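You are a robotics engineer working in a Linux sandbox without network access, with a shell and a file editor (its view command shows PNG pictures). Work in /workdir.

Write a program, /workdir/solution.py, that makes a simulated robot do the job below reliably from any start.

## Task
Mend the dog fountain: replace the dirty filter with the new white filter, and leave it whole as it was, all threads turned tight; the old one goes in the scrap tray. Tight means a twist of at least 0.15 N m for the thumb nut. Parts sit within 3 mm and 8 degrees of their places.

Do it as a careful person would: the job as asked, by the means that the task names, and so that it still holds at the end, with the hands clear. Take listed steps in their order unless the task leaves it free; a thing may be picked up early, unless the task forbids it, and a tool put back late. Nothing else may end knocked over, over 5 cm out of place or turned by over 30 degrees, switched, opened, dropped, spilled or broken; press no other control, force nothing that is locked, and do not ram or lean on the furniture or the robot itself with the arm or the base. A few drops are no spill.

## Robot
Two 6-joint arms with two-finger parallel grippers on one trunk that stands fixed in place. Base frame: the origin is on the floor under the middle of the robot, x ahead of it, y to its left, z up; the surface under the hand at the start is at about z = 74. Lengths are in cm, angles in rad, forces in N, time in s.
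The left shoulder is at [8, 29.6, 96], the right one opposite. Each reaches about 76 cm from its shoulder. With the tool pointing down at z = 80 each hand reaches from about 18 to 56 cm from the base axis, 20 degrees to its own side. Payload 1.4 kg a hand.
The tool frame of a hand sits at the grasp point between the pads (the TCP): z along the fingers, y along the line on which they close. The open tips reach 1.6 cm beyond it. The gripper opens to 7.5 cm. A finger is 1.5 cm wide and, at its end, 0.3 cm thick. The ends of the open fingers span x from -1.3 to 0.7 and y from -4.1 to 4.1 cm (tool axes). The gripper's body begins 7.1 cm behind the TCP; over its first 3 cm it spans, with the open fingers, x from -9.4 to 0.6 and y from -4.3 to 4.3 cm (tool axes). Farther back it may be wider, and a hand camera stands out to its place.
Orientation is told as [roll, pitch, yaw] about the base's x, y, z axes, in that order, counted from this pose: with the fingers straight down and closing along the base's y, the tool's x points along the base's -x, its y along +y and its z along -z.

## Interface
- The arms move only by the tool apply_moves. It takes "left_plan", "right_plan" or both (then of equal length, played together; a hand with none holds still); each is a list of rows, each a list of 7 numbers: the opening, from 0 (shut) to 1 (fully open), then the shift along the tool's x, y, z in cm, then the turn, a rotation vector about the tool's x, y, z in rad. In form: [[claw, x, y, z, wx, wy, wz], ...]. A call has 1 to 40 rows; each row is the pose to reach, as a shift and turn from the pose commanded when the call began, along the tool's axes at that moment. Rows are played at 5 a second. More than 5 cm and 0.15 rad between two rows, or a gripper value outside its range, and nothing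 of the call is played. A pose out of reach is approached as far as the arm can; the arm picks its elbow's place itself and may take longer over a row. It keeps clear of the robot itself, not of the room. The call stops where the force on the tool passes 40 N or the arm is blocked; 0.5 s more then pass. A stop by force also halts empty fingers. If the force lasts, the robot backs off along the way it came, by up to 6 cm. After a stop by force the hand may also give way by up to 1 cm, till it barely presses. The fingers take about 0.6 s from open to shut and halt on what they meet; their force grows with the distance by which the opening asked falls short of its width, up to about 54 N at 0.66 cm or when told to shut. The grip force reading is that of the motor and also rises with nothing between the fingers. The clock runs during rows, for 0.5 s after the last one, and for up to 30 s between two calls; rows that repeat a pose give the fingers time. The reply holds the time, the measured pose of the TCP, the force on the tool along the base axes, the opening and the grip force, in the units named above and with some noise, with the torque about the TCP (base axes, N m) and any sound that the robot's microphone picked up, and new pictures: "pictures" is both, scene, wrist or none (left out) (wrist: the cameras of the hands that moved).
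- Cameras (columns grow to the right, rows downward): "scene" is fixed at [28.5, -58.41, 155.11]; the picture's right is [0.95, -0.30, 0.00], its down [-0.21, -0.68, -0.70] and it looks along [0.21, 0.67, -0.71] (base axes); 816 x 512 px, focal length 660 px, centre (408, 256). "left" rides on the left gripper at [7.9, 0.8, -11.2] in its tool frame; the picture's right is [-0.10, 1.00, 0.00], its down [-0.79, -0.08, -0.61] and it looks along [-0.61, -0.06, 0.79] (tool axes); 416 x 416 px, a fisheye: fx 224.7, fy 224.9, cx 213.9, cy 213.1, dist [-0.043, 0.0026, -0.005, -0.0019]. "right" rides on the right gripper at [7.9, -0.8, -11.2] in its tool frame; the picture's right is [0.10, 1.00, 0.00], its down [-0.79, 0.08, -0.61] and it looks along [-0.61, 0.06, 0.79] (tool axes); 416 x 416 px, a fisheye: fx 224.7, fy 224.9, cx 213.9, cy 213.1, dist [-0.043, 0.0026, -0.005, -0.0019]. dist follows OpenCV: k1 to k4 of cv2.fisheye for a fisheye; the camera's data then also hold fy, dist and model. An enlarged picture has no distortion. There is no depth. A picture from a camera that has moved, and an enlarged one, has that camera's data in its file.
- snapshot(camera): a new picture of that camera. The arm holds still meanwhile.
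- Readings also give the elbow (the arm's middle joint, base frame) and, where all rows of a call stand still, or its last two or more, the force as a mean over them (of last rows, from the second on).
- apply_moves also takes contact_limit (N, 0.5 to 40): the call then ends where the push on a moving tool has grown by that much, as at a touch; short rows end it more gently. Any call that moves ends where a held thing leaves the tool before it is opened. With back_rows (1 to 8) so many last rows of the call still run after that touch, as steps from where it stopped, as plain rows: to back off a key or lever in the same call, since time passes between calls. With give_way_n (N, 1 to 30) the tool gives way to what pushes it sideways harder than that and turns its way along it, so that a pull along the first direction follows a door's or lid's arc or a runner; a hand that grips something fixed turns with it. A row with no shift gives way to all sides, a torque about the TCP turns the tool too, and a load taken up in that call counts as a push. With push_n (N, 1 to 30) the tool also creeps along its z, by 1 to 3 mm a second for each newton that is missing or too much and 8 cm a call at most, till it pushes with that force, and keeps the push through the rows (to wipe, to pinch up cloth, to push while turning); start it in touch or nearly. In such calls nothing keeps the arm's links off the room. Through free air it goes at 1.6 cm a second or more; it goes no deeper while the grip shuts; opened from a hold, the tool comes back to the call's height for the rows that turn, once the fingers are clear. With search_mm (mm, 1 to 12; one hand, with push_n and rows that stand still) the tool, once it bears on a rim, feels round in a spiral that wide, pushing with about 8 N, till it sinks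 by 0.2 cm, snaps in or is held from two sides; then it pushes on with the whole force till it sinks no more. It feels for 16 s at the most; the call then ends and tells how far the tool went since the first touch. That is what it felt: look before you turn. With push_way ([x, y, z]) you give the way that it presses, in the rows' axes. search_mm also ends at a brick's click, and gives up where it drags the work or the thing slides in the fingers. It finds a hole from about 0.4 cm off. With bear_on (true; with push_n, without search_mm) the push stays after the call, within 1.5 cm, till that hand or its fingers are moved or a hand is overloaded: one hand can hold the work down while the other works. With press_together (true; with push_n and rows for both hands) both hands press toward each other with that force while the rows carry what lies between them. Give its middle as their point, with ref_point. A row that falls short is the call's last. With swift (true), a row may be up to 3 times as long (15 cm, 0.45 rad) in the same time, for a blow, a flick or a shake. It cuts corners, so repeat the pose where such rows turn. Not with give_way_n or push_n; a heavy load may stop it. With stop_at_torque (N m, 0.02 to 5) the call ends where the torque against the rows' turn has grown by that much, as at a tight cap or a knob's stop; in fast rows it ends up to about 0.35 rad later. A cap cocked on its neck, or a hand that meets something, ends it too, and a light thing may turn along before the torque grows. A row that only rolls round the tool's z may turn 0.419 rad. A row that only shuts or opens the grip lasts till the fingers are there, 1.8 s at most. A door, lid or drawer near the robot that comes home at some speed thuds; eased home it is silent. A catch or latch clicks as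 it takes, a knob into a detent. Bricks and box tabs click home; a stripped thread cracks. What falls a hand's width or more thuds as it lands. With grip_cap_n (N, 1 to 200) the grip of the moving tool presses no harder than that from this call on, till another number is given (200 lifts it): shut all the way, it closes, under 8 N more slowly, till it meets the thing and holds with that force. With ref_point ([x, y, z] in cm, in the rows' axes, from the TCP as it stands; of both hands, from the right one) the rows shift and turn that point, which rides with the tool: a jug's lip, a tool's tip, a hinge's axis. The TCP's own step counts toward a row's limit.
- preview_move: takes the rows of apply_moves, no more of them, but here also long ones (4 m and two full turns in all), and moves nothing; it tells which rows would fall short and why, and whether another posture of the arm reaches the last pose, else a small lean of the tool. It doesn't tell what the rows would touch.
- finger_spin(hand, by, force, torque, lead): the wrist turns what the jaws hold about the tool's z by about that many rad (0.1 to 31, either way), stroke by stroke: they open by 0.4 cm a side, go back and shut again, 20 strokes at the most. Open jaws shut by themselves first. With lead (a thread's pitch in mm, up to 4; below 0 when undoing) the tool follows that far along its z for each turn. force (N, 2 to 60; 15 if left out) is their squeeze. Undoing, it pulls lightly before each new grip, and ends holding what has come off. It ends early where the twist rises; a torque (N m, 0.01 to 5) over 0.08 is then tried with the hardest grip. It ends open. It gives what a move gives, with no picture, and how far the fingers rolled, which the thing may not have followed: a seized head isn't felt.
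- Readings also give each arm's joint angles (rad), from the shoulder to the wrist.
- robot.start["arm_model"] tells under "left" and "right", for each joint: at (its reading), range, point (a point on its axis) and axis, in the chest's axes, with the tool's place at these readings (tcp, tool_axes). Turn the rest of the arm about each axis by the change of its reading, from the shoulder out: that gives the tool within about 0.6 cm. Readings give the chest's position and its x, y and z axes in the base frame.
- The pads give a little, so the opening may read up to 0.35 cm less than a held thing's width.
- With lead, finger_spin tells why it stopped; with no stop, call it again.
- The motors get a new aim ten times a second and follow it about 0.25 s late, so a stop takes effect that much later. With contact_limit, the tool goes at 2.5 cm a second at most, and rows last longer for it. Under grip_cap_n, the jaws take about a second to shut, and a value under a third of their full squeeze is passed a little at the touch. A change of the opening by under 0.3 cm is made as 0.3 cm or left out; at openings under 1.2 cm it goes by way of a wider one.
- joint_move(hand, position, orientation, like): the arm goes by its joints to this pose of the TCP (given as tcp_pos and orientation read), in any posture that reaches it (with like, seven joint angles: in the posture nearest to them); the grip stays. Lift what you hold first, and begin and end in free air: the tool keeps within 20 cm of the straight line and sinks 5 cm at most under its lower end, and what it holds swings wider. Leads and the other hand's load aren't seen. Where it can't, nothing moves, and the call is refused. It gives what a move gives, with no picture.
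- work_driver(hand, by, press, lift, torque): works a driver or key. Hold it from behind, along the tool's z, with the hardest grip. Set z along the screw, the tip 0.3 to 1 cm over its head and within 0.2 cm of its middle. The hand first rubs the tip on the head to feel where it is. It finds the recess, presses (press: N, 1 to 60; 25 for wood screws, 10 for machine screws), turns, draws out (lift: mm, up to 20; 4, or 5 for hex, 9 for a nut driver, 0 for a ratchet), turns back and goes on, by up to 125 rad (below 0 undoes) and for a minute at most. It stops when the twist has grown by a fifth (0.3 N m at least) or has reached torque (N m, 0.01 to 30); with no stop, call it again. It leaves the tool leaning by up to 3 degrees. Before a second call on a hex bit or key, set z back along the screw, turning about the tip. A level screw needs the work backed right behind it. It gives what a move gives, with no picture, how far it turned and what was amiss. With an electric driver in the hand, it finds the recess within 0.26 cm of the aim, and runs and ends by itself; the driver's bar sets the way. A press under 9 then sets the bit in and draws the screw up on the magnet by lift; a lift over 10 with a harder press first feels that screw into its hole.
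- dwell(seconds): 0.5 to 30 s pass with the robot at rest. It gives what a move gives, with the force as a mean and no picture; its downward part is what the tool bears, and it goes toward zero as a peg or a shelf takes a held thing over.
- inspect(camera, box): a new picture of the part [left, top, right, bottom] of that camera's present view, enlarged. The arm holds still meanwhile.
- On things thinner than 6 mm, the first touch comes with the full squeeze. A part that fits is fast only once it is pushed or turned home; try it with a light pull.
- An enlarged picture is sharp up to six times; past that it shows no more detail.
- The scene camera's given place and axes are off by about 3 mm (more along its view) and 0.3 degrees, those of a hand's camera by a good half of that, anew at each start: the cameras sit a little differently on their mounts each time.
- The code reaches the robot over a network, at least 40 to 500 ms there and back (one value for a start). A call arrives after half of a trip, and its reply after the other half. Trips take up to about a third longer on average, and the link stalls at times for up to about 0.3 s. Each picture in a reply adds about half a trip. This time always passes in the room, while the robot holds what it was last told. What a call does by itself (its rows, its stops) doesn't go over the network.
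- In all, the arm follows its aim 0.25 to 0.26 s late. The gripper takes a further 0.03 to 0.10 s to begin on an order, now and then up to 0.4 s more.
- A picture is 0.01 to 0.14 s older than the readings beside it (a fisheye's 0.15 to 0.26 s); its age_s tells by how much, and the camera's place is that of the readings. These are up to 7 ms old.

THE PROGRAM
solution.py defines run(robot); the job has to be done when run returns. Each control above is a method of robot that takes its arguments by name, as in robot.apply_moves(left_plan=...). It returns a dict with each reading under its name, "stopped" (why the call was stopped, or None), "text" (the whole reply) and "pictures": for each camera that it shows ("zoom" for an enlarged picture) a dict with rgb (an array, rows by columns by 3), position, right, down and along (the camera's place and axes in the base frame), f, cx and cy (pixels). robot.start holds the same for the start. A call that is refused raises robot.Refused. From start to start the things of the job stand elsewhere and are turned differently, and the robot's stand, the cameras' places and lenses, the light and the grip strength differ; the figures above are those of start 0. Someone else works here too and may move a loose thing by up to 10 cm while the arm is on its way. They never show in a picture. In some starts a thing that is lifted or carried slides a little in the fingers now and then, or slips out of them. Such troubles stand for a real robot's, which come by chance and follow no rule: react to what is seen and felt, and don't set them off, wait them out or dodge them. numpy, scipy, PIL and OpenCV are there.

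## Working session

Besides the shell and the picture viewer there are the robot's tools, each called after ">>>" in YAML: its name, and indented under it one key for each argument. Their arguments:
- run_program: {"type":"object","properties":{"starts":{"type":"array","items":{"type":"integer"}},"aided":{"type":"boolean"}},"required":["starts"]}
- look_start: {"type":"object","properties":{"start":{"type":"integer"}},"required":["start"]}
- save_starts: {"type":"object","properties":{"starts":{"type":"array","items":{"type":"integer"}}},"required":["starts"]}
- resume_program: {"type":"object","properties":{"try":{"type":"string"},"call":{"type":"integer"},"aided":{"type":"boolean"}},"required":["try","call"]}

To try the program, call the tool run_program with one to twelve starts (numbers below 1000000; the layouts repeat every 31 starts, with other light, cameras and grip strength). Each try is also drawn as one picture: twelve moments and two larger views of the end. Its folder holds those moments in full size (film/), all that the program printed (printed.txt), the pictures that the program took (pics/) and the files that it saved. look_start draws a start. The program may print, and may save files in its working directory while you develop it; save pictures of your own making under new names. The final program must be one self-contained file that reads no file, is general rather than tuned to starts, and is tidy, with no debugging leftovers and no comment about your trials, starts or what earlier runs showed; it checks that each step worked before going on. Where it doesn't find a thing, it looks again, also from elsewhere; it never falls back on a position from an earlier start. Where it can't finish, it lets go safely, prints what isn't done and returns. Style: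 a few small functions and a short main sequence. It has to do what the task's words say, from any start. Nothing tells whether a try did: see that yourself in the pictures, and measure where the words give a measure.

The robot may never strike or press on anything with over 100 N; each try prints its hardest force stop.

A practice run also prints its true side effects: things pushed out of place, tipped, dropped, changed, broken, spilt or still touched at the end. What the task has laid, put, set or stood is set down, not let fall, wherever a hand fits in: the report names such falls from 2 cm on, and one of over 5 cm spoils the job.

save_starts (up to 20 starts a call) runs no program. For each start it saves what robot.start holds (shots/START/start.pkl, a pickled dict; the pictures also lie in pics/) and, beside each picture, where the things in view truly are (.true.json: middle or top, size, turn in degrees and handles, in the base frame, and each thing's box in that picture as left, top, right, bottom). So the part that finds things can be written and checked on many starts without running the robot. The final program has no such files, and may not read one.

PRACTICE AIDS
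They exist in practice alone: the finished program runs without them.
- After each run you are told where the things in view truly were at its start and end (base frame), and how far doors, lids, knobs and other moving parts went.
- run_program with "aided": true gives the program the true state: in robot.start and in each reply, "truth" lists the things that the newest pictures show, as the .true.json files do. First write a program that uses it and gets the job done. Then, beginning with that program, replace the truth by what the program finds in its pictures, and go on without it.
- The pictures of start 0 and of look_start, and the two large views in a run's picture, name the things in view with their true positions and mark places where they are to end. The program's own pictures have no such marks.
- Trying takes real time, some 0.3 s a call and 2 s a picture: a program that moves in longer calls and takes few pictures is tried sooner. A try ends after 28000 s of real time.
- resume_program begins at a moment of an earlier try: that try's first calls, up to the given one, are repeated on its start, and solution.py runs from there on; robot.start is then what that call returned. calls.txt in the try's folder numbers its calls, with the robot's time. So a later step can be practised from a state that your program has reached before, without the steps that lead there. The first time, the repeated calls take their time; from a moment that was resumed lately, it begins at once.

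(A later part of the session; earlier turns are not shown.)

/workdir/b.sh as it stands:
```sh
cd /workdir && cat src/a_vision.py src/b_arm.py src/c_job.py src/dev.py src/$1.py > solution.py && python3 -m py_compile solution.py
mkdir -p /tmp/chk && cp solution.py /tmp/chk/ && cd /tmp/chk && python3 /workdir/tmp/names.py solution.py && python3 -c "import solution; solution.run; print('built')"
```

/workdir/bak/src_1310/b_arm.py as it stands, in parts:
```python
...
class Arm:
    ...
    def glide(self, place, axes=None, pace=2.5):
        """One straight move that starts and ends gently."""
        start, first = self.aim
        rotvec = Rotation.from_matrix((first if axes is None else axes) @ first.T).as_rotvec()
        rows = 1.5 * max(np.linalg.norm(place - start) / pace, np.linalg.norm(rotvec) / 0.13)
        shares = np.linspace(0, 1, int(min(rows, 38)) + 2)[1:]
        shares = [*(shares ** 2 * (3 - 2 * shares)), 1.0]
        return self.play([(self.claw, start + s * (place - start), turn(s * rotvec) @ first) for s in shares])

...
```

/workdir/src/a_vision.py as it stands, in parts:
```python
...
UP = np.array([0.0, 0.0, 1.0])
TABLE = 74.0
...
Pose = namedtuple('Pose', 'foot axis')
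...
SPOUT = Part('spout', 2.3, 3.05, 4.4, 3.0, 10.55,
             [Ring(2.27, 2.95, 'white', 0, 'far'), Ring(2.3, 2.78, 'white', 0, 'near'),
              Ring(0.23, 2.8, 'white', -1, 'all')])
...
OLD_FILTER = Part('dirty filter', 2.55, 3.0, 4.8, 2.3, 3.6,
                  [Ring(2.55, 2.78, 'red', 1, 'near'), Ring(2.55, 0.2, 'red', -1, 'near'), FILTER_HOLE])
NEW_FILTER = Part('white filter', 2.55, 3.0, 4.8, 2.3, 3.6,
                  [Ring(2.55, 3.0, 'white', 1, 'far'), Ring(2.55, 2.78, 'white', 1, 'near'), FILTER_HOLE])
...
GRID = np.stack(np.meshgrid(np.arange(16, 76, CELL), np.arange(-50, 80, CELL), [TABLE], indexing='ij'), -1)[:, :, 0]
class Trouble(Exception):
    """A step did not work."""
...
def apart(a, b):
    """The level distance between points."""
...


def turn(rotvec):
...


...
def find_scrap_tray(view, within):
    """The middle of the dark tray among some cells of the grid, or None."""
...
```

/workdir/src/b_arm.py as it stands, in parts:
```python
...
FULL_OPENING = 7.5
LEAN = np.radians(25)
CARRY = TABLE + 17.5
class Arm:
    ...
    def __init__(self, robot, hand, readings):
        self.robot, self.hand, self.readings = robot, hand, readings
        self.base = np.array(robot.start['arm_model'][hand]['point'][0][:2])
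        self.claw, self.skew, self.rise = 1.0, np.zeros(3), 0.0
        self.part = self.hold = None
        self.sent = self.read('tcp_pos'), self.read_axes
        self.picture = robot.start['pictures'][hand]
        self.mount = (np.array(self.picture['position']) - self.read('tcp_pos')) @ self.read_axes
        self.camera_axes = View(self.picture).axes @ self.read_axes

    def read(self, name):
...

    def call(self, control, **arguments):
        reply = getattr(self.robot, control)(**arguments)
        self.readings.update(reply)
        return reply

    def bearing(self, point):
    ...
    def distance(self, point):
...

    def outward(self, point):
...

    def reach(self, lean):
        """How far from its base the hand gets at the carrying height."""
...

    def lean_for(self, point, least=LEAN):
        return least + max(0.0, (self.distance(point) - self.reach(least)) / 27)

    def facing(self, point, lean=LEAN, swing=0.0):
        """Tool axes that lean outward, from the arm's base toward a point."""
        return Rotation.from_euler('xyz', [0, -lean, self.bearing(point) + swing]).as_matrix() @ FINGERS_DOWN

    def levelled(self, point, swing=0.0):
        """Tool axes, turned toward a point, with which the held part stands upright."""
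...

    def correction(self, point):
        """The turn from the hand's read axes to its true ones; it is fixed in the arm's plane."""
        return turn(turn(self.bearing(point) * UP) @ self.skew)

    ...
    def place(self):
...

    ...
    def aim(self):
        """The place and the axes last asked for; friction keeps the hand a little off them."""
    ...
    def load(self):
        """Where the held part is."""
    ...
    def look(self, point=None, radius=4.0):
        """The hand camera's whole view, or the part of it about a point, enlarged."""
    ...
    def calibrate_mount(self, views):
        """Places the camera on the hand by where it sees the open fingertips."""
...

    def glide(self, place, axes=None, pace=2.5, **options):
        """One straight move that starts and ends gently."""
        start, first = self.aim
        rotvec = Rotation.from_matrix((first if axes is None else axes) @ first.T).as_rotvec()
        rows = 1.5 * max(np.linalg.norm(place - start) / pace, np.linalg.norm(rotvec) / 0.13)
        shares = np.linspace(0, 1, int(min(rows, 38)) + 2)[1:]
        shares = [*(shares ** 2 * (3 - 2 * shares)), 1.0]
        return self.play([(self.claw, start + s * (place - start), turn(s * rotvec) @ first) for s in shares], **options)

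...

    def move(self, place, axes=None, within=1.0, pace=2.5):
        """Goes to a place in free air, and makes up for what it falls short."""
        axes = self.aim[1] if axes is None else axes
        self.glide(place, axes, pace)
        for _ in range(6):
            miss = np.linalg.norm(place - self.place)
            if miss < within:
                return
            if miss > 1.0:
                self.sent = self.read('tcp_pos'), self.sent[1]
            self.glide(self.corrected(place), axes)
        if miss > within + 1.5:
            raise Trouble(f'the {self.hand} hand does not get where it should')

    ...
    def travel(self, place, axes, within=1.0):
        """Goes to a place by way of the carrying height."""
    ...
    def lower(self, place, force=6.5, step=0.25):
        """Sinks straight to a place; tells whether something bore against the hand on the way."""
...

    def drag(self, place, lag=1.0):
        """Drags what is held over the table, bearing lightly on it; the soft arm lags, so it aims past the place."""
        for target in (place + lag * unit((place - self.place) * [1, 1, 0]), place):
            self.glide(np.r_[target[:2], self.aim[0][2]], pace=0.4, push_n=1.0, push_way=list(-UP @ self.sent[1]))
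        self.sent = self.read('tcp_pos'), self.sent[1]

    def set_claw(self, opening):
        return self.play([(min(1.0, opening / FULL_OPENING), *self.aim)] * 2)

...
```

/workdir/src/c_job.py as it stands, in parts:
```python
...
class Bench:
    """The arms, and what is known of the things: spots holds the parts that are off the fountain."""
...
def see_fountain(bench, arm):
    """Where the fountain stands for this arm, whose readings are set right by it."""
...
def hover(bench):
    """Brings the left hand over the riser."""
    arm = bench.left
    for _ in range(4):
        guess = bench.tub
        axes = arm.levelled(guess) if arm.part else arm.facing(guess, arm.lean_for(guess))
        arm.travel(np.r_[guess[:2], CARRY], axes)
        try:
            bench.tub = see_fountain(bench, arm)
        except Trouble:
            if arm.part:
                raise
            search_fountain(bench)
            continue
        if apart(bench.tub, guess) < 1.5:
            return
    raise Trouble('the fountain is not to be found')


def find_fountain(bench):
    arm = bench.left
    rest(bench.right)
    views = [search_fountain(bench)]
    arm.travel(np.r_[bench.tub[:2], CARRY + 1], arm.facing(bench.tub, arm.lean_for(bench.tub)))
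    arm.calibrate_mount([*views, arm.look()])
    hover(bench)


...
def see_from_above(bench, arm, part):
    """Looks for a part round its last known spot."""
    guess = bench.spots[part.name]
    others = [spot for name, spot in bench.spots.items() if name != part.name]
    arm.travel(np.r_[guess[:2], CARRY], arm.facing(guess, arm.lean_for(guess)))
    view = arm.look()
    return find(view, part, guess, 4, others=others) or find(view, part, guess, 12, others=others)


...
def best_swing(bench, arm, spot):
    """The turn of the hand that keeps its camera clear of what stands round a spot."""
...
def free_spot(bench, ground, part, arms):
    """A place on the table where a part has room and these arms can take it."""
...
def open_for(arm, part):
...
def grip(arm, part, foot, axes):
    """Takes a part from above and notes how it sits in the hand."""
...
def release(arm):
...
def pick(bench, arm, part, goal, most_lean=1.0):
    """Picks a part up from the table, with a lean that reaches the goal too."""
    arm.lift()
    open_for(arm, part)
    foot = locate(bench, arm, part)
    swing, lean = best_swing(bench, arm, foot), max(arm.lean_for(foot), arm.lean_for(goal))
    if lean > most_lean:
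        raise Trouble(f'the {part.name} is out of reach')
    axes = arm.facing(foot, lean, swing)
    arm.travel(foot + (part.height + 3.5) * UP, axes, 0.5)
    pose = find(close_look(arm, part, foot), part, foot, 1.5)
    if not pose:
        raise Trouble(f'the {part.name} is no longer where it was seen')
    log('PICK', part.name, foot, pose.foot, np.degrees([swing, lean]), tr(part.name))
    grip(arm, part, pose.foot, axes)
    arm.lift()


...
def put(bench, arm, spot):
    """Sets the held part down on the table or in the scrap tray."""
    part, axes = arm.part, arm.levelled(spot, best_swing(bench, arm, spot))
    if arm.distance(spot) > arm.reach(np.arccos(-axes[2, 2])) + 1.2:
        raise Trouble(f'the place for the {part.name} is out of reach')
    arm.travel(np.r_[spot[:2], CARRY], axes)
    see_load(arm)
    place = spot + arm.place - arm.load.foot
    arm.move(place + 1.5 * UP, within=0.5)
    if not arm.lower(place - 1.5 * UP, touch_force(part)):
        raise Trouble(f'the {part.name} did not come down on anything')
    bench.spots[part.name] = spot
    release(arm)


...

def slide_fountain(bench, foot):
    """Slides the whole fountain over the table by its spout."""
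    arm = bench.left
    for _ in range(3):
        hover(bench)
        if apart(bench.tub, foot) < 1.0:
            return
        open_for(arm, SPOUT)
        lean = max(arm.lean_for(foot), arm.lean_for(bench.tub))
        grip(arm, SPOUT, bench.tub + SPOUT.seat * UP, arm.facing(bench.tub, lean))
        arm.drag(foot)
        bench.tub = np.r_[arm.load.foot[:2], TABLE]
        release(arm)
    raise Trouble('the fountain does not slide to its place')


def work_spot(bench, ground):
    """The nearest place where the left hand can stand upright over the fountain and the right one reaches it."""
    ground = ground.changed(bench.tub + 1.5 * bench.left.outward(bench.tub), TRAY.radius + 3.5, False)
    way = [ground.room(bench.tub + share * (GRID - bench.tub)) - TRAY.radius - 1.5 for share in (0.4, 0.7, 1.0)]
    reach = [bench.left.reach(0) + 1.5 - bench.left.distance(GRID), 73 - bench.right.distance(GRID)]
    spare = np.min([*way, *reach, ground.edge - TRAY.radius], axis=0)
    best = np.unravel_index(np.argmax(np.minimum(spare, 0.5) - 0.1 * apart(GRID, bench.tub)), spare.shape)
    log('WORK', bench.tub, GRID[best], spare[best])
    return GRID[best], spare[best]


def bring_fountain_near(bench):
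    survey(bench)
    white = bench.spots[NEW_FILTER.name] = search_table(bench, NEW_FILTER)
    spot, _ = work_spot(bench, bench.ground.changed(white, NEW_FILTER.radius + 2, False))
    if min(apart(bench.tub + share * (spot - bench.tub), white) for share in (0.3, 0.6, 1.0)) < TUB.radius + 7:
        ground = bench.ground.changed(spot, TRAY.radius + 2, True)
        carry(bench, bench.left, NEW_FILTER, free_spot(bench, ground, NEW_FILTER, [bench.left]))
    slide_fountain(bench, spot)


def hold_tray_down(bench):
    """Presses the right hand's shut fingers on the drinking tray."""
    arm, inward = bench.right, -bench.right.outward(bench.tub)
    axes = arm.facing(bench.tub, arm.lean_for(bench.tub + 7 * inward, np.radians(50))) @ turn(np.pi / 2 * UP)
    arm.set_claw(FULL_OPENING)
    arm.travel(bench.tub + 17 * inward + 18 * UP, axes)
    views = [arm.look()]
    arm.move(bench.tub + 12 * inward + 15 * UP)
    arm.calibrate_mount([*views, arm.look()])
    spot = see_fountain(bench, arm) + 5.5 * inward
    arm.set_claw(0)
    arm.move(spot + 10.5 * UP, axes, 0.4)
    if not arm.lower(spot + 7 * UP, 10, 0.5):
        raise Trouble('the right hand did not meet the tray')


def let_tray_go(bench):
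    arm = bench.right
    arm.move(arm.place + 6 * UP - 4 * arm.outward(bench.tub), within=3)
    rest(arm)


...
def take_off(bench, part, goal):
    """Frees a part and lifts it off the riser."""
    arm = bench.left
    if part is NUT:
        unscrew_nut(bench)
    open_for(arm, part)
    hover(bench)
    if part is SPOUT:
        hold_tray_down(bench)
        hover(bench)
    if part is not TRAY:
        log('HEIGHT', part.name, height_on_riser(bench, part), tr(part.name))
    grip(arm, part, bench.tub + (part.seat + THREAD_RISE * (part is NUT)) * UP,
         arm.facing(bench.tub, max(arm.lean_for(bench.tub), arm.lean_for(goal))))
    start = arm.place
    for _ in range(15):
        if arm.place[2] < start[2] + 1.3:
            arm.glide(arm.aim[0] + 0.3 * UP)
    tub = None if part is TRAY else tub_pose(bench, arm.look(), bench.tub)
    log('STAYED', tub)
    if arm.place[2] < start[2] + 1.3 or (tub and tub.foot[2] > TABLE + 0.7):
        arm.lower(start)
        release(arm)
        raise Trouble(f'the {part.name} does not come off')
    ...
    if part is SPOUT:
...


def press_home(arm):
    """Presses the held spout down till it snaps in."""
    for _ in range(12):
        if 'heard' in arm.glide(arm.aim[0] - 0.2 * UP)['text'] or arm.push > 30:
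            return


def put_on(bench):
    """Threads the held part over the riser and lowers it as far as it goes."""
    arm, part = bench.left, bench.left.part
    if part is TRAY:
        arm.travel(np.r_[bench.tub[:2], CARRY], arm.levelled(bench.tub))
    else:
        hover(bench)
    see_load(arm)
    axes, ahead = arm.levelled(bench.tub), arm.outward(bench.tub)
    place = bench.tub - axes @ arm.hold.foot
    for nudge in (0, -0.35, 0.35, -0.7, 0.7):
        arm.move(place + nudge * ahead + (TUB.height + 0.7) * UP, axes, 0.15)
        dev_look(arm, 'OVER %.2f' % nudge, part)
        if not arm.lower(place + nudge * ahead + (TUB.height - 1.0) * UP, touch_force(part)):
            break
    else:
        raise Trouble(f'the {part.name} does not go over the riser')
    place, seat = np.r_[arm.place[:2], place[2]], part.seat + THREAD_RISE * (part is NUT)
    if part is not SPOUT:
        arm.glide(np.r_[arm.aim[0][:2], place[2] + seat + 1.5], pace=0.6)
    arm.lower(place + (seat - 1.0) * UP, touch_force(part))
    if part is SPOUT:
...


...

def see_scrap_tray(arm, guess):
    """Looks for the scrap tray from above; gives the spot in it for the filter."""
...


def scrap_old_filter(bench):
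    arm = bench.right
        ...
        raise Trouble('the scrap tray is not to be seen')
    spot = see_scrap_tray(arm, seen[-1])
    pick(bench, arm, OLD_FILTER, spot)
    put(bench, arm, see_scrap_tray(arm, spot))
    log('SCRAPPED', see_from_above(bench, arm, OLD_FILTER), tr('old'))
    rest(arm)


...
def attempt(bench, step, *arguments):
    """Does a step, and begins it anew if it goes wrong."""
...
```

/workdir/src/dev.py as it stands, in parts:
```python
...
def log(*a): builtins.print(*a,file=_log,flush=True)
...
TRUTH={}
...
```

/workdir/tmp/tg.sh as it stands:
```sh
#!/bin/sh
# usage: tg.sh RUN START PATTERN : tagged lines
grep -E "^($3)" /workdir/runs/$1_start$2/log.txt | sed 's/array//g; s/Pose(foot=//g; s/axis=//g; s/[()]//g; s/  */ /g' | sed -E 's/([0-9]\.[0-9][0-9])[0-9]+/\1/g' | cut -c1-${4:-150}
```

```bash
cd /workdir/runs && grep -l 'pop' */printed.txt */log.txt 2>/dev/null | head -20 | tr '\n' ' '; ls | head -30 | tr '\n' ' '; echo; for r in 003 004 005 006; do for d in $r*; do echo "== $d"; grep -iE 'lift|pull' $d/printed.txt | head -12 | cut -c1-170; done; done | head -60
```

```text
006_start19/printed.txt 012_start0/log.txt 015_start0/log.txt 016_start0/log.txt 017_start0/log.txt 018_start0/log.txt 019_start0/log.txt 020_start0/log.txt 021_start0/log.txt 024_start0/log.txt 024_start21/log.txt 024_start7/log.txt 025_start14/log.txt 025_start15/log.txt 025_start29/log.txt 001_start0 004_start19 005_start19 006_start19 007_start19 008_start19 009_start19 010_start0 010_start13 010_start18 010_start5 011_start12 012_start0 013_start0 013_start13 013_start7 014_start0 015_start0 016_start0 017_start0 018_start0 019_start0 020_start0 021_start0 022_start1 022_start14 022_start17 022_start20 022_start21 022_start22 
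== 003*
== 004_start19
== 005_start19
pull t11.9 [45.89 20.24 87.39] [ -0.3   0.1 -13.5] F [-9.3, 1.6, -7.3] T [-0.04, 0.04, -0.03] w 4.36 53.5  
pull t13.4 [46.24 20.18 87.63] [  0.3  -0.7 -13.6] F [-6.0, 1.0, -8.1] T [-0.04, 0.0, 0.0] w 4.36 53.5  
pull t14.9 [46.47 20.23 88.26] [  0.2  -0.9 -13.5] F [-8.5, 1.9, -8.9] T [-0.03, -0.05, 0.0] w 4.36 53.7  
pull t16.4 [46.66 20.22 88.74] [  0.1  -0.2 -13.5] F [-7.9, 1.7, -9.5] T [0.01, -0.05, 0.02] w 4.36 54.0  
pull t17.9 [46.55 20.25 89.13] [  0.1   0.1 -13.5] F [-8.5, 1.9, -8.4] T [0.02, -0.09, 0.0] w 4.36 54.0  
pull t19.4 [46.62 20.21 89.7 ] [  0.1   0.1 -13.7] F [-7.7, 1.8, -8.3] T [0.02, -0.08, 0.03] w 4.36 53.8  
== 006_start19
pull t22.4 [45.75 20.15 87.19] [ -0.3   0.1 -13.8] F [-4.8, 0.2, -6.0] T [-0.06, -0.04, 0.01] w 4.32 53.9  ['stops so far: 1, the hardest at 40 N']
pull t23.9 [45.8  20.19 87.65] [ -0.1   0.1 -13.7] F [-0.6, 1.8, -2.3] T [-0.04, -0.03, -0.02] w 4.32 54.1  ['heard: pop', 'stops so far: 1, the hardest at 40 N']
pull t25.4 [45.78 20.18 87.97] [  0.    0.1 -13.6] F [0.2, -0.9, -2.9] T [-0.05, -0.04, -0.03] w 4.32 53.6  ['stops so far: 1, the hardest at 40 N']
pull t26.9 [45.78 20.18 88.41] [  0.   -0.1 -13.5] F [0.3, 0.2, -2.7] T [-0.01, -0.03, 0.01] w 4.32 53.6  ['stops so far: 1, the hardest at 40 N']
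pull t28.4 [45.83 20.19 88.76] [  0.   -0.2 -13.4] F [0.7, 0.2, -2.4] T [-0.03, -0.04, -0.03] w 4.32 53.6  ['stops so far: 1, the hardest at 40 N']
pull t30.0 [45.91 20.08 89.46] [  0.   -0.3 -13.6] F [-4.2, 1.8, -1.8] T [-0.03, -0.06, -0.01] w 4.32 53.4  ['stops so far: 1, the hardest at 40 N']
pull t31.5 [45.89 20.1  89.8 ] [  0.   -0.2 -13.6] F [-3.2, 2.0, -0.9] T [-0.05, -0.02, -0.01] w 4.32 54.3  ['stops so far: 1, the hardest at 40 N']
pull t33.0 [45.81 20.07 90.16] [  0.1   0.  -13.5] F [-3.5, 1.1, -2.1] T [-0.05, -0.01, -0.05] w 4.32 53.3  ['stops so far: 1, the hardest at 40 N']grep: 003*/printed.txt: No such file or directory
```

```bash
cd /workdir && cat > tmp/ed.py <<'E'
class F:
    def __init__(s,n): s.p='/workdir/src/'+n; s.t=open(s.p).read()
    def rep(s,a,b):
        assert s.t.count(a)==1,(s.t.count(a),a); s.t=s.t.replace(a,b); return s
    def cut(s,a,b,new):
        i=s.t.index(a); j=s.t.index(b,i+1); s.t=s.t[:i]+new+s.t[j:]; return s
    def __enter__(s): return s
    def __exit__(s,e,*a):
        if e is None: open(s.p,'w').write(s.t)
E
PYTHONPATH=tmp python3 - <<'E'
from ed import F
with F('b_arm.py') as f:
    f.cut('    def drag(self','    def set_claw','''    def ease_up(self, height):
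        """Rises in small steps, so that the pull grows slowly; tells whether the hand came up that far."""
        goal = self.place[2] + height
        for _ in range(20):
            self.glide(self.aim[0] + 0.2 * UP)
            if self.place[2] > goal:
                return True
        return False

''')
    f.rep("pace=2.5, **options):\n        \"\"\"One","pace=2.5):\n        \"\"\"One").rep("for s in shares], **options)","for s in shares])")
with F('c_job.py') as f:
    f.cut('def slide_fountain','def work_spot','''def press_home(arm):
    """Presses the held spout down till it snaps in or sits hard."""
    for _ in range(15):
        if 'snap' in arm.glide(arm.aim[0] - 0.2 * UP)['text'] or arm.push > 28:
            return


def move_fountain(bench, foot):
    """Moves the whole fountain, held by its spout just off the table."""
    arm = bench.left
    hover(bench)
    if apart(bench.tub, foot) < 1.5:
        return
    open_for(arm, SPOUT)
    lean = max(arm.lean_for(foot), arm.lean_for(bench.tub))
    grip(arm, SPOUT, bench.tub + SPOUT.seat * UP, arm.facing(bench.tub, lean))
    arm.ease_up(0.6)
    arm.move(np.r_[foot[:2], arm.place[2]], within=0.5, pace=0.6)
    arm.lower(arm.place - 2 * UP)
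    press_home(arm)
    bench.tub = foot
    release(arm)
    hover(bench)
    if apart(bench.tub, foot) > 2:
        raise Trouble('the fountain did not come to its place')


''')
    f.t=f.t.replace('slide_fountain','move_fountain')
    i=f.t.rindex('def press_home'); j=f.t.index('def put_on'); f.t=f.t[:i]+f.t[j:]
    f.cut("    start = arm.place\n    for _ in range(15):","    tub = None if","    start, risen = arm.place, arm.ease_up(1.3)\n")
    f.rep("if arm.place[2] < start[2] + 1.3 or (tub","if not risen or (tub")
E
cat > src/t7.py <<'E'
def go(robot):
    bench = Bench(robot)
    find_fountain(bench); home=bench.tub
    move_fountain(bench, home-7*bench.left.outward(home))
    move_fountain(bench, home)
E
sh b.sh t7
```

```text
built
```

>>> run_program:
  starts: [1,21,18,3]
  aided: true

```text
start 1: the program ran to its end; ended at 117 s after 96 calls; force stops 0; side effects: none; picture: runs/026_start1/film.png
truly, at the start (base frame, cm): fountain tub middle [52.5, 17.8, 80.3], turned -134.0 degrees; white filter middle [45.5, -5.3, 75.5], turned -163.0 degrees; steel drinking tray middle [52.5, 17.8, 82.7], turned -134.0 degrees; fountain spout middle [52.5, 17.8, 86.1], turned -134.0 degrees; scrap top [65.8, -8.5, 74.4], turned -62.0 degrees; china owl middle [53.5, -6.0, 78.6], turned -79.0 degrees; china duck middle [41.5, 51.9, 77.6], turned -86.0 degrees
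truly, at the end (base frame, cm): fountain tub middle [51.0, 17.9, 80.3], turned -133.0 degrees; white filter middle [45.5, -5.3, 75.5], turned -163.0 degrees; steel drinking tray middle [51.0, 17.9, 82.7], turned -133.0 degrees; fountain spout middle [51.0, 17.9, 86.1], turned -136.0 degrees; scrap top [65.8, -8.5, 74.4], turned -62.0 degrees; china owl middle [53.5, -6.0, 78.6], turned -79.0 degrees; scrap tray middle [65.8, -8.5, 75.5], turned -62.0 degrees; fountain leaflet middle [87.4, 22.9, 87.3], turned -95.0 degrees; china duck middle [41.5, 51.9, 77.6], turned -86.0 degrees

start 21: the program ran to its end; ended at 116 s after 96 calls; force stops 0; side effects: none; picture: runs/026_start21/film.png
truly, at the start (base frame, cm): fountain tub middle [56.1, 19.4, 80.3], turned -59.0 degrees; white filter middle [45.6, -19.6, 75.5], turned 135.0 degrees; steel drinking tray middle [56.1, 19.4, 82.7], turned -59.0 degrees; fountain spout middle [56.1, 19.4, 86.1], turned -59.0 degrees; scrap top [61.1, -20.4, 74.4], turned -117.0 degrees; china owl middle [53.5, -6.0, 78.6], turned -79.0 degrees; china duck middle [41.5, 51.9, 77.6], turned -86.0 degrees; scrap tray middle [61.1, -20.4, 75.5], turned -117.0 degrees
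truly, at the end (base frame, cm): fountain tub middle [55.4, 19.5, 80.3], turned -61.0 degrees; white filter middle [45.6, -19.6, 75.5], turned 135.0 degrees; steel drinking tray middle [55.4, 19.5, 82.7], turned -61.0 degrees; fountain spout middle [55.4, 19.5, 86.1], turned -62.0 degrees; scrap top [61.1, -20.4, 74.4], turned -117.0 degrees; china owl middle [53.5, -6.0, 78.6], turned -79.0 degrees; fountain leaflet middle [87.9, 16.5, 87.3], turned -91.0 degrees; china duck middle [41.5, 51.9, 77.6], turned -86.0 degrees; scrap tray middle [61.1, -20.4, 75.5], turned -117.0 degrees

start 18: the program ran to its end; ended at 124 s after 99 calls; force stops 0; side effects: none; picture: runs/026_start18/film.png
truly, at the start (base frame, cm): fountain tub middle [56.0, 13.3, 80.3], turned -27.0 degrees; white filter middle [41.6, -5.4, 75.5], turned -81.0 degrees; steel drinking tray middle [56.0, 13.3, 82.7], turned -27.0 degrees; fountain spout middle [56.0, 13.3, 86.1], turned -27.0 degrees; scrap top [47.4, -26.4, 74.4], turned -83.0 degrees; china duck middle [41.5, 46.9, 77.6], turned -86.0 degrees; china owl middle [53.5, -11.0, 78.6], turned -79.0 degrees; scrap tray middle [47.4, -26.4, 75.5], turned -83.0 degrees
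truly, at the end (base frame, cm): fountain tub middle [53.6, 10.7, 80.3], turned 1.0 degrees; white filter middle [41.6, -5.4, 75.5], turned -81.0 degrees; steel drinking tray middle [53.5, 10.7, 82.7], turned 2.0 degrees; fountain spout middle [53.6, 10.7, 86.1], turned -27.0 degrees; scrap top [47.4, -26.4, 74.4], turned -83.0 degrees; china owl middle [53.5, -11.0, 78.6], turned -79.0 degrees; scrap tray middle [47.4, -26.4, 75.5], turned -83.0 degrees; fountain leaflet middle [88.8, 7.6, 87.3], turned -84.0 degrees; china duck middle [41.5, 46.9, 77.6], turned -86.0 degrees
Traceback (most recent call last):
  File "solution.py", line 1187, in run
    try: go(robot)
         ~~^^^^^^^
  File "solution.py", line 1194, in go
    move_fountain(bench, home)
    ~~~~~~~~~~~~~^^^^^^^^^^^^^
  File "solution.py", line 862, in move_fountain
    raise Trouble('the fountain did not come to its place')
<run_path>.Trouble: the fountain did not come to its place

start 3: the program ran to its end; ended at 126 s after 111 calls; force stops 0; side effects: none; picture: runs/026_start3/film.png
truly, at the start (base frame, cm): fountain tub middle [56.6, 18.4, 80.3], turned -117.0 degrees; white filter middle [36.9, 7.2, 75.5], turned -40.0 degrees; steel drinking tray middle [56.6, 18.4, 82.7], turned -117.0 degrees; fountain spout middle [56.6, 18.4, 86.1], turned -117.0 degrees; scrap top [57.0, -18.7, 74.4], turned -87.0 degrees; china owl middle [48.5, -1.0, 78.6], turned -79.0 degrees; china duck middle [36.5, 56.9, 77.6], turned -86.0 degrees; scrap tray middle [57.0, -18.7, 75.5], turned -87.0 degrees
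truly, at the end (base frame, cm): fountain tub middle [55.8, 18.6, 80.3], turned -118.0 degrees; white filter middle [36.9, 7.2, 75.5], turned -40.0 degrees; steel drinking tray middle [55.8, 18.6, 82.7], turned -118.0 degrees; fountain spout middle [55.8, 18.6, 86.1], turned -118.0 degrees; scrap top [57.0, -18.7, 74.4], turned -87.0 degrees; china owl middle [48.5, -1.0, 78.6], turned -79.0 degrees; fountain leaflet middle [84.9, 9.4, 87.3], turned -87.0 degrees; scrap tray middle [57.0, -18.7, 75.5], turned -87.0 degrees
```

```bash
cd /workdir/runs && cat > ../tmp/cl.sh <<'E'
#!/bin/sh
# usage: cl.sh RUN START FROM TO [width]: calls between two numbers
awk -v a=$3 -v b=$4 '{ if($1 ~ /^#/) n=substr($1,2)+0; if(n>=a && n<=b) print }' /workdir/runs/$1_start$2/log.txt | sed 's/array//g; s/Pose(foot=//g; s/axis=//g; s/  */ /g; s/ t[0-9]* \([lr]\) / \1 /; s/ \([lr]\) [a-z_]*\// \1 /' | cut -c1-${5:-125}
E
chmod +x ../tmp/cl.sh; grep -c heard 026*/log.txt; ../tmp/cl.sh 026 18 34 98 | grep -vE 'grip/|hover|FOUNT|travel'; ../tmp/cl.sh 026 1 70 88 | grep -vE 'grip/|hover|FOUNT|travel'
```

```text
026_start1/log.txt:0
026_start18/log.txt:0
026_start21/log.txt:0
026_start3/log.txt:0
 #34 l lower [50.35 15.17 88.07] [ 0.2 -27.9 -18.5] F [ 7.7 -1.9 0.1] Tz 0.05 w 4.37 
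 #35 l lower [50.48 15.14 87.97] [ 0.1 -28.5 -18.3] F [ 8.4 -3.7 0.8] Tz 0.01 w 4.37 
 #36 l lower [50.57 15.14 87.89] [ 0.2 -29.1 -18.3] F [ 7.6 -2.7 0.8] Tz 0.07 w 4.37 
 #37 l lower [50.62 15.08 87.8 ] [ 0. -29.8 -18.3] F [ 8.5 -3.3 1.8] Tz 0.07 w 4.37 
 #38 l lower [50.67 15.14 87.68] [ 0.1 -30.5 -18.2] F [ 7.5 -2.1 2.2] Tz 0.05 w 4.37 
 #39 l lower [50.74 15.17 87.56] [ -0.1 -30.8 -17.9] F [ 7.5 -2.3 3.3] Tz 0.11 w 4.37 
 #40 l lower [50.83 15.25 87.48] [ -0.2 -30.9 -17.7] F [ 7.5 -1.6 5.8] Tz 0.07 w 4.37 
 #41 l lower [50.84 15.22 87.41] [ -0.2 -31.2 -17.7] F [ 5.7 -1.2 9.6] Tz 0.03 w 4.37 
 #42 l press_home [50.85 15.21 87.37] [ -0.2 -31.3 -17.7] F [ 3.7 -0.6 11.3] Tz 0.09 w 4.37 
 #43 l press_home [50.86 15.23 87.31] [ -0.2 -31.3 -17.7] F [ 1.7 0.5 14.2] Tz 0.1 w 4.37 
 #44 l press_home [50.89 15.23 87.26] [ -0.2 -31.5 -17.9] F [-1.9 0.3 18. ] Tz 0.1 w 4.37 
 #45 l press_home [50.88 15.19 87.22] [ -0.1 -31.7 -17.9] F [-2.2 0.7 20. ] Tz 0.08 w 4.37 
 #46 l press_home [50.85 15.24 87.15] [ -0.2 -31.7 -17.9] F [-2.2 1.4 22. ] Tz 0.07 w 4.37 
 #47 l press_home [50.87 15.23 87.01] [ -0.2 -31.7 -17.9] F [-5.4 1.6 24.3] Tz 0.08 w 4.37 
 #48 l press_home [50.8 15.28 86.81] [ -0.2 -31.6 -17.9] F [-4.4 1.7 24.6] Tz 0.11 w 4.37 
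 #49 l press_home [50.69 15.28 86.57] [ -0.2 -31.3 -18. ] F [-4.4 1. 25.2] Tz 0.05 w 4.37 
 #50 l press_home [50.71 15.27 86.52] [ -0.1 -31.3 -18. ] F [-6.4 3. 27. ] Tz 0.07 w 4.37 
 #51 l press_home [50.66 15.3 86.44] [ -0.1 -31.2 -18. ] F [-7.1 2.6 30.9] Tz 0.1 w 4.37 
 #52 l release [50.84 15.28 87.48] [ 0. -31.3 -18.1] F [-1. -0.6 -0.4] Tz 0.04 w 4.37 
 #53 l open_for/set_claw [48.63 16.08 86.57] [ -0.2 -25.5 -17.8] F [-4. 1.8 0.1] Tz 0.02 w 5.98 
 #54 l lift/move [48.48 16.07 91.12] [ -0.1 -24.9 -17.8] F [-0.4 -0.8 -2.8] Tz 0.05 w 5.98 
 #61 l open_for/set_claw [50.13 15.39 91.57] [ -0.3 -25.6 -17.9] F [-5.2 1.5 -0.7] Tz -0.03 w 5.98 
 #70 l ease_up [51.04 15.13 87.56] [ -0.1 -24.9 -18. ] F [-8.1 1.6 -1.7] Tz -0.03 w 4.37 
 #71 l ease_up [51.03 15.14 87.6 ] [ -0.1 -24.8 -18.1] F [-6.3 2.7 -4.5] Tz -0.02 w 4.37 
 #72 l ease_up [51.02 15.12 87.64] [ 0. -24.8 -18.3] F [-4.2 1.3 -5.6] Tz -0.03 w 4.37 
 #73 l ease_up [50.74 15.25 87.76] [ 0.1 -24. -18.2] F [-6.8 2. -7.5] Tz -0.03 w 4.37 
 #74 l ease_up [50.72 15.26 87.78] [ 0.1 -23.9 -18.2] F [-4.8 1.7 -8.9] Tz -0.02 w 4.37 
 #75 l ease_up [50.47 15.3 87.91] [ 0.1 -23.2 -18.3] F [-5.7 2.3 -8.7] Tz -0.03 w 4.37 
 #76 l ease_up [50.41 15.32 87.98] [ 0.1 -23. -18.3] F [-5.1 1.9 -9.1] Tz -0.02 w 4.37 
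 #77 l ease_up [50.38 15.34 88.15] [ 0.1 -22.8 -18.2] F [-3.9 0.6 -9.2] Tz 0.0 w 4.37 
 #78 l move [54.18 13.9 88. ] [ 0.3 -19.8 -18.2] F [-14.7 4.7 7.1] Tz 0.05 w 4.37 
 #79 l move [54.69 13.79 88.14] [ 0.1 -18.1 -17.8] F [-14.9 4.8 11.1] Tz 0.07 w 4.37 
 #80 l move [55.03 13.6 88.25] [ 0.1 -17. -17.7] F [-16.4 3.6 13. ] Tz 0.09 w 4.37 
 #81 l move [55.29 13.4 88.28] [ -0.2 -16.2 -17.5] F [-15.9 2.7 15. ] Tz 0.05 w 4.37 
 #82 l move [55.49 13.23 88.35] [ -0.5 -15.7 -17.4] F [-15.8 3.2 17. ] Tz 0.04 w 4.37 
 #83 l move [55.68 13.07 88.36] [ -1. -15.6 -17.3] F [-14.9 2.7 18.8] Tz 0.09 w 4.37 
 #84 l move [55.86 12.88 88.4 ] [ -1.5 -15.4 -17.1] F [-15.2 1.3 20.2] Tz 0.08 w 4.37 
 #85 l lower [55.84 12.77 88.34] [ -1.9 -15.7 -17.2] F [-9.2 -1. 25.4] Tz 0.08 w 4.37 
 #86 l press_home [55.89 12.58 88.28] [ -2.3 -15.8 -17.1] F [-12.5 0. 24.8] Tz 0.09 w 4.37 
 #87 l press_home [55.9 12.45 88.24] [ -2.7 -16. -17. ] F [-10.7 -1.2 27.2] Tz 0.11 w 4.37 
 #88 l press_home [55.95 12.21 88.19] [ -3.3 -16.4 -16.8] F [-14. -1.7 26. ] Tz 0.06 w 4.37 
 #89 l press_home [55.94 12. 88.05] [ -3.7 -16.6 -16.8] F [-11. -2.1 29.5] Tz 0.08 w 4.37 
 #90 l release [56.17 11.79 88.36] [ -4.2 -17. -16.6] F [-14.5 -1.9 18.4] Tz 0.09 w 4.37 
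 #91 l open_for/set_claw [60.14 12.06 87.89] [ -0.7 -24.9 -17.7] F [-4.7 0.6 -0.2] Tz 0.03 w 5.98 
 #92 l lift/move [60.56 11.95 89.85] [ -0.6 -26. -17.8] F [-3.4 0.2 1. ] Tz 0.01 w 5.98 ["left hand out of reach, approached 
 JOINTS [0.3 1.19 0. 0.3 1.19 1.5 0.02] ["left joints allow a turn about the tool's z of: [2.094, -2.094]"]
 #93 l lift/move [56.76 12.89 90.17] [ -0.1 -23.3 -18.3] F [ 9.5 -2.3 1. ] Tz 0.01 w 5.98 
PRINT Traceback (most recent call last):
 File "solution.py", line 1187, in run
 try: go(robot)
 ~~^^^^^^^
 File "solution.py", line 1194, in go
 move_fountain(bench, home)
 ~~~~~~~~~~~~~^^^^^^^^^^^^^
 File "solution.py", line 862, in move_fountain
 raise Trouble('the fountain did not come to its place')
<run_path>.Trouble: the fountain did not come to its place

 #70 l ease_up [44.81 19.75 87.85] [ 0.3 -22.9 -14.8] F [ -1.6 0.1 -10.3] Tz -0.03 w 4.38 
 #71 l ease_up [44.69 19.7 87.94] [ 0.3 -22.8 -14.9] F [ 1.2 0.3 -10.5] Tz -0.01 w 4.38 
 #72 l ease_up [44.7 19.7 88.11] [ 0.3 -22.8 -14.9] F [ 0.6 -1.2 -12.1] Tz 0.03 w 4.38 
 #73 l move [51.51 17.91 87.8 ] [ 0.3 -21.8 -14.9] F [-9.3 2.8 -0.9] Tz 0.01 w 4.38 
 #74 l move [51.77 17.86 87.88] [ 0.3 -20.8 -14.9] F [-12.5 2.5 1.2] Tz 0.0 w 4.38 
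 #75 l move [52.02 17.78 87.97] [ 0.3 -19.7 -14.9] F [-13.5 3.5 3.3] Tz 0.05 w 4.38 
 #76 l move [52.19 17.64 88.03] [ 0.3 -19. -15. ] F [-12.9 4. 4.2] Tz 0.01 w 4.38 
 #77 l move [52.45 17.64 88.11] [ 0.3 -18.6 -14.8] F [-12.9 2.7 3.4] Tz 0.0 w 4.38 
 #78 l move [52.66 17.58 88.13] [ 0.3 -18.5 -14.8] F [-13.7 3.7 4.4] Tz 0.0 w 4.38 
 #79 l lower [52.66 17.53 88.06] [ 0.3 -18.5 -14.8] F [-9.7 2.8 8.3] Tz 0.02 w 4.38 
 #80 l press_home [52.47 17.57 87.92] [ 0.3 -18.1 -14.8] F [-6.8 1.2 12. ] Tz 0.0 w 4.38 
 #81 l press_home [52.34 17.66 87.77] [ 0.3 -17.8 -14.8] F [-6.5 1. 14.4] Tz 0.07 w 4.38 
 #82 l press_home [52.17 17.7 87.63] [ 0.3 -17.5 -14.8] F [-8.3 1.9 15.4] Tz 0.02 w 4.38 
 #83 l press_home [51.94 17.75 87.46] [ 0.3 -17. -14.8] F [-10.4 1. 14. ] Tz 0.03 w 4.38 
 #84 l press_home [51.73 17.8 87.25] [ 0.5 -16.5 -15. ] F [-6.4 0.1 17.6] Tz 0.04 w 4.38 
 #85 l press_home [51.72 17.8 87.21] [ 0.4 -16.7 -15. ] F [-6.4 -0.1 20. ] Tz 0.05 w 4.38 
 #86 l press_home [51.71 17.78 87.18] [ 0.4 -16.9 -15. ] F [-6.8 0.9 22.4] Tz 0.06 w 4.38 
 #87 l press_home [51.72 17.78 87.15] [ 0.4 -17. -15. ] F [-7.8 1.8 24.5] Tz 0.06 w 4.38 
 #88 l press_home [51.71 17.81 87.07] [ 0.4 -17. -14.8] F [-9.2 0.7 27.6] Tz 0.09 w 4.38 
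```

```bash
cd /workdir/runs && for d in 024_start7 025_start14 025_start15; do grep -B2 -h 'heard: snap' $d/log.txt | sed 's/  */ /g' | cut -c1-130; done; grep -h heard 024*/log.txt 025*/log.txt | grep -o "heard[^']*" | sort | uniq -c; grep -h -B3 -A1 heard 025_start29/log.txt | head -6 | sed 's/  */ /g' | cut -c1-150; for s in 14 15; do ../tmp/tg.sh 025 $s 'TROUBLE|OVER|SEAT|HEIGHT|SCRAP|LOAD th' 130; done
```

```text
 #810 t1196 l fit/put_on/lower [48.8 23.3 87.42] [ 0.3 -23.6 -5.9] F [ 0.1 0.3 11.7] Tz -0.03 w 4.38 
 #811 t1197 l fit/put_on/lower [48.8 23.32 87.34] [ 0.3 -23.7 -5.9] F [-1.2 0.9 15.8] Tz -0.04 w 4.38 
 #812 t1198 l fit/put_on/lower [48.74 23.32 87.2 ] [ 0.3 -23.6 -5.9] F [-2.6 1.9 18.9] Tz -0.04 w 4.38 ['heard: snap']
 #787 t1302 l fit/put_on/lower [44.26 29.72 87.52] [ -1.1 -23.3 1.7] F [-2.9 -0.6 9.7] Tz 0.01 w 4.41 
 #788 t1303 l fit/put_on/press_home [44.28 29.73 87.48] [ -1.1 -23.3 1.8] F [-2.5 0.2 14.1] Tz 0.07 w 4.41 
 #789 t1304 l fit/put_on/press_home [44.2 29.73 87.34] [ -1.1 -23.4 1.8] F [-3.7 0.4 17.5] Tz 0.04 w 4.41 ['heard: snap']
 #910 t1420 l fit/put_on/press_home [50.14 26.54 87.4 ] [ -0.1 -23. -2.6] F [-4.6 0.4 12.6] Tz 0.0 w 4.42 
 #911 t1422 l fit/put_on/press_home [50.13 26.6 87.35] [ -0.1 -23.1 -2.5] F [-1.9 0.8 16.2] Tz -0.04 w 4.42 
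 #912 t1422 l fit/put_on/press_home [50.12 26.58 87.21] [ -0.1 -23.1 -2.6] F [-3.9 -0.9 19.5] Tz -0.05 w 4.42 ['heard: snap']
      6 heard: pop
      4 heard: snap
 #153 t246 l bring_fountain_near/slide_fountain/drag [49.79 28.45 88.08] [ 3.8 -25.6 -2.2] F [4.3 6.4 3.5] Tz -0.12 w 4.37 
 #154 t248 l bring_fountain_near/slide_fountain/drag [49.77 28.88 87.86] [ 2.6 -25.3 -1. ] F [-2.8 2.2 -0.4] Tz 0.05 w 4.37 
 #155 t249 l bring_fountain_near/slide_fountain/release [49.77 28.88 87.85] [ 2.6 -25.3 -0.8] F [-3.1 2.7 0.2] Tz 0.01 w 4.37 
 #156 t250 l release/open_for/set_claw [49.72 28.52 87.82] [ 1.6 -25.2 -1. ] F [1.6 0.4 2.4] Tz -0.01 w 5.98 ['heard: pop']
 #157 t252 l release/lift/move [49.85 28.1 91.12] [ 0.6 -25.2 -0.9] F [ 0.1 0.2 -2.7] Tz -0.04 w 5.95 
HEIGHT spout 0.0 spout [42.9, 29.7] z84.5 y-69 t0
HEIGHT thumb nut 1.20 nut [43.3, 29.9] z81.8 y-156 t0
LOAD thumb nut [32.37, 0.66, 90.12], [-0. , 0.01, 1. ] [32.26, 0.78, 90.21], [-0.01, 0.03, 1. ] nut [32.5, 1.6] z89.8 y156 t0
HEIGHT dirty filter 0.09 old [43.4, 29.9] z77.6 y-80 t0
SCRAP [ 43.54 -15.18 74. ] [ 41.41 -13.45 74. ] [41.5, -13.8, 74.4]
SCRAP [ 40.69 -13.79 74.4 ] [ 41.37 -13.35 74. ] [41.5, -13.8, 74.4]
SCRAPPED [ 40.73, -14.04, 72.57], [ 0., -0., 1.] old [40.2, -14.8] z74.4 y-146 t0
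OVER 0.00 new out 0.00 side 0.00 z 13.20 tilt 1
SEAT white filter -0.07
HEIGHT white filter 0.40 new [43.4, 30.0] z77.6 y112 t0
LOAD thumb nut [43.99, 30.06, 90.18], [-0.01, -0.01, 1. ] [44.15, 29.83, 90.25], [-0.04, 0.02, 1. ] nut [43.6, 29.8] z90.1 y-160 t
OVER 0.00 nut out -0.00 side 0.10 z 13.10 tilt 2
SEAT thumb nut -0.03
HEIGHT thumb nut -0.40 nut [43.6, 29.7] z80.6 y-177 t0
OVER 0.00 tray out 0.20 side 0.10 z 12.80 tilt 1
SEAT drinking tray 0.08
OVER 0.00 spout out 0.00 side 0.00 z 13.20 tilt 1
SEAT spout -0.20
HEIGHT spout -0.09 spout [43.6, 29.8] z84.5 y-69 t0
TROUBLE the fountain does not slide to its place
HEIGHT spout 0.09 spout [49.0, 26.6] z84.5 y-116 t0
HEIGHT thumb nut 1.29 nut [49.1, 26.5] z81.8 y139 t0
LOAD thumb nut [37.37, 68.24, 90.27], [-0.01, -0.01, 1. ] [37.28, 68.37, 90.25], [-0.02, -0.02, 1. ] nut [37.0, 67.7] z89.9 y-168 
HEIGHT dirty filter 0.09 old [49.2, 26.4] z77.6 y-91 t0
SCRAP [ 68.1 -17.53 74. ] [ 67.18 -16.85 74. ] [66.9, -16.7, 74.4]
SCRAP [ 66.4 -17.02 74.4 ] [ 67.22 -17.36 74. ] [66.9, -16.7, 74.4]
SCRAPPED [ 66.58, -18.3 , 73.22], [-0., -0., 1.] old [65.4, -18.3] z74.4 y-128 t0
OVER 0.00 new out -0.10 side -0.01 z 13.30 tilt 1
SEAT white filter -0.11
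HEIGHT white filter 0.20 new [49.2, 26.5] z77.6 y117 t0
LOAD thumb nut [50.03, 26.16, 90.43], [-0.01, 0. , 1. ] [50.19, 26.22, 90.47], [-0.04, -0.01, 1. ] nut [49.6, 26.3] z90.3 y138 t1
OVER 0.00 nut out 0.01 side -0.10 z 13.20 tilt 2
SEAT thumb nut -0.04
HEIGHT thumb nut -0.29 nut [49.6, 26.7] z80.6 y82 t0
OVER 0.00 tray out 0.09 side 0.11 z 12.70 tilt 1
SEAT drinking tray 0.00
OVER 0.00 spout out 0.31 side -0.18 z 13.40 tilt 1
SEAT spout -0.32
HEIGHT spout -0.09 spout [49.6, 26.7] z84.5 y-116 t0
TROUBLE the fountain does not slide to its place
TROUBLE the fountain does not slide to its place
TROUBLE the fountain does not slide to its place
```

```bash
cd /workdir && PYTHONPATH=tmp python3 - <<'E'
from ed import F
with F('b_arm.py') as f:
    f.rep("self.part = self.hold = None","self.part = self.hold = self.sound = None")
    f.rep('''        self.readings.update(reply)
''','''        self.readings.update(reply)
        self.sound = next((sound for sound in ('pop', 'snap') if f'heard: {sound}' in reply['text']), self.sound)
''')
with F('c_job.py') as f:
    f.cut('def press_home','def work_spot','''def press_home(arm):
    """Presses the held spout down till it snaps in."""
    for _ in range(15):
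        if arm.sound == 'snap' or arm.push > 30:
            break
        arm.glide(arm.aim[0] - 0.2 * UP)


def grip_spout(bench, goal):
    arm = bench.left
    open_for(arm, SPOUT)
    grip(arm, SPOUT, bench.tub + SPOUT.seat * UP, arm.facing(bench.tub, arm.lean_for(bench.tub, goal)))


def move_fountain(bench, foot):
    """Moves the whole fountain, held by its spout just off the table."""
    arm = bench.left
    hover(bench)
    if apart(bench.tub, foot) > 1.5:
        grip_spout(bench, foot)
        arm.ease_up(1.7)
        arm.move(np.r_[foot[:2], arm.place[2]], within=0.6, pace=0.5)
        bench.tub = np.r_[arm.load.foot[:2], TABLE]
        arm.lower(arm.place - 3 * UP, 3.0)
        release(arm)
        hover(bench)
    if apart(bench.tub, foot) > 2.5:
        raise Trouble('the fountain did not come to its place')


def secure_spout(bench):
    """Presses the spout home again if it was not heard to snap in, or to pop out since."""
    if bench.left.sound == 'pop':
        hover(bench)
        grip_spout(bench, bench.tub)
        press_home(bench.left)
        release(bench.left)
    if bench.left.sound == 'pop':
        raise Trouble('the spout does not snap in')


''')
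    f.rep("free_spot(bench, ground, NEW_FILTER, [bench.left]))","free_spot(bench, ground, NEW_FILTER, [bench.left, bench.right]))")
    f.rep("max(arm.lean_for(foot), arm.lean_for(goal))","arm.lean_for(foot, goal)")
    f.rep("max(arm.lean_for(bench.tub), arm.lean_for(goal))","arm.lean_for(bench.tub, goal)")
    f.cut('def hold_tray_down','def let_tray_go','''def approach_fountain(bench, roll):
    """Brings the right hand up to the fountain, leaning far; gives where it sees it."""
    arm, inward = bench.right, -bench.right.outward(bench.tub)
    axes = arm.facing(bench.tub, max(arm.lean_for(bench.tub + 7 * inward), 2 * LEAN)) @ turn(roll * UP)
    arm.set_claw(FULL_OPENING)
    arm.travel(bench.tub + 17 * inward + 18 * UP, axes)
    views = [arm.look()]
    arm.move(bench.tub + 12 * inward + 15 * UP)
    arm.calibrate_mount([*views, arm.look()])
    return see_fountain(bench, arm)


def hold_tray_down(bench):
    """Presses the right hand's shut fingers on the drinking tray."""
    arm = bench.right
    spot = approach_fountain(bench, np.pi / 2) - 5.5 * arm.outward(bench.tub)
    arm.set_claw(0)
    arm.move(spot + 10.5 * UP, within=0.4)
    if not arm.lower(spot + 7 * UP, 10, 0.5):
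        raise Trouble('the right hand did not meet the tray')


''')
    f.cut('def see_scrap_tray','def scrap_old_filter','''def see_scrap_tray(bench, guess):
    """Looks for the scrap tray from close above with the right hand; gives the middle of its floor."""
    arm = bench.right
    for _ in range(3):
        swing = best_swing(bench, arm, guess)
        arm.travel(np.r_[guess[:2], TABLE + 15], arm.reaching(guess, swing))
        seen = find_scrap_tray(arm.look(), apart(GRID, guess) < 18)
        log('SCRAP', guess, seen, TRUTH.get('scrap', {}).get('top'), np.degrees(swing))
        if seen is None:
            break
        if apart(seen, guess) < 2:
            return seen + 0.4 * UP
        guess = seen
    raise Trouble('the scrap tray is not to be seen')


''')
    f.rep('''    spot = see_scrap_tray(arm, seen[-1])
    pick(bench, arm, OLD_FILTER, spot)
    put(bench, arm, see_scrap_tray(arm, spot))
''','''    approach_fountain(bench, 0.0)
    spot = see_scrap_tray(bench, seen[-1])
    pick(bench, arm, OLD_FILTER, spot + 0.5 * arm.outward(spot))
    put(bench, arm, see_scrap_tray(bench, spot))
''')
    f.rep('''        axes = arm.levelled(guess) if arm.part else arm.facing(guess, arm.lean_for(guess))
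        arm.travel(np.r_[guess[:2], CARRY], axes)
''','''        arm.travel(np.r_[guess[:2], CARRY], arm.reaching(guess))
''')
    f.rep("arm.travel(np.r_[bench.tub[:2], CARRY + 1], arm.facing(bench.tub, arm.lean_for(bench.tub)))","arm.travel(np.r_[bench.tub[:2], CARRY + 1], arm.reaching(bench.tub))")
    f.rep("arm.travel(np.r_[guess[:2], CARRY], arm.facing(guess, arm.lean_for(guess)))","arm.travel(np.r_[guess[:2], CARRY], arm.reaching(guess))")
    f.rep('''    attempt(bench, move_fountain, home)
''','''    attempt(bench, secure_spout)
    attempt(bench, move_fountain, home)
    attempt(bench, secure_spout)
''')
with F('b_arm.py') as f:
    f.cut('    def lean_for','    def facing','''    def lean_for(self, *points):
        """The lean with which the hand reaches all these points."""
        return LEAN + max(0.0, (max(map(self.distance, points)) - self.reach(LEAN)) / 27)

''')
    f.rep('''    def correction(self''','''    def reaching(self, point, swing=0.0):
        """Tool axes for hovering over a point: with a part held level if that reaches, else leaning as needed."""
        if self.part and self.reaches(point, self.levelled(point, swing)):
            return self.levelled(point, swing)
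        return self.facing(point, self.lean_for(point), swing)

    def reaches(self, point, axes):
        return self.distance(point) < self.reach(np.arccos(-axes[2, 2])) + 1.2

    def correction(self''')
with F('c_job.py') as f:
    f.rep("if arm.distance(spot) > arm.reach(np.arccos(-axes[2, 2])) + 1.2:","if not arm.reaches(spot, axes):")
E
sh b.sh none
```

```text
built
```

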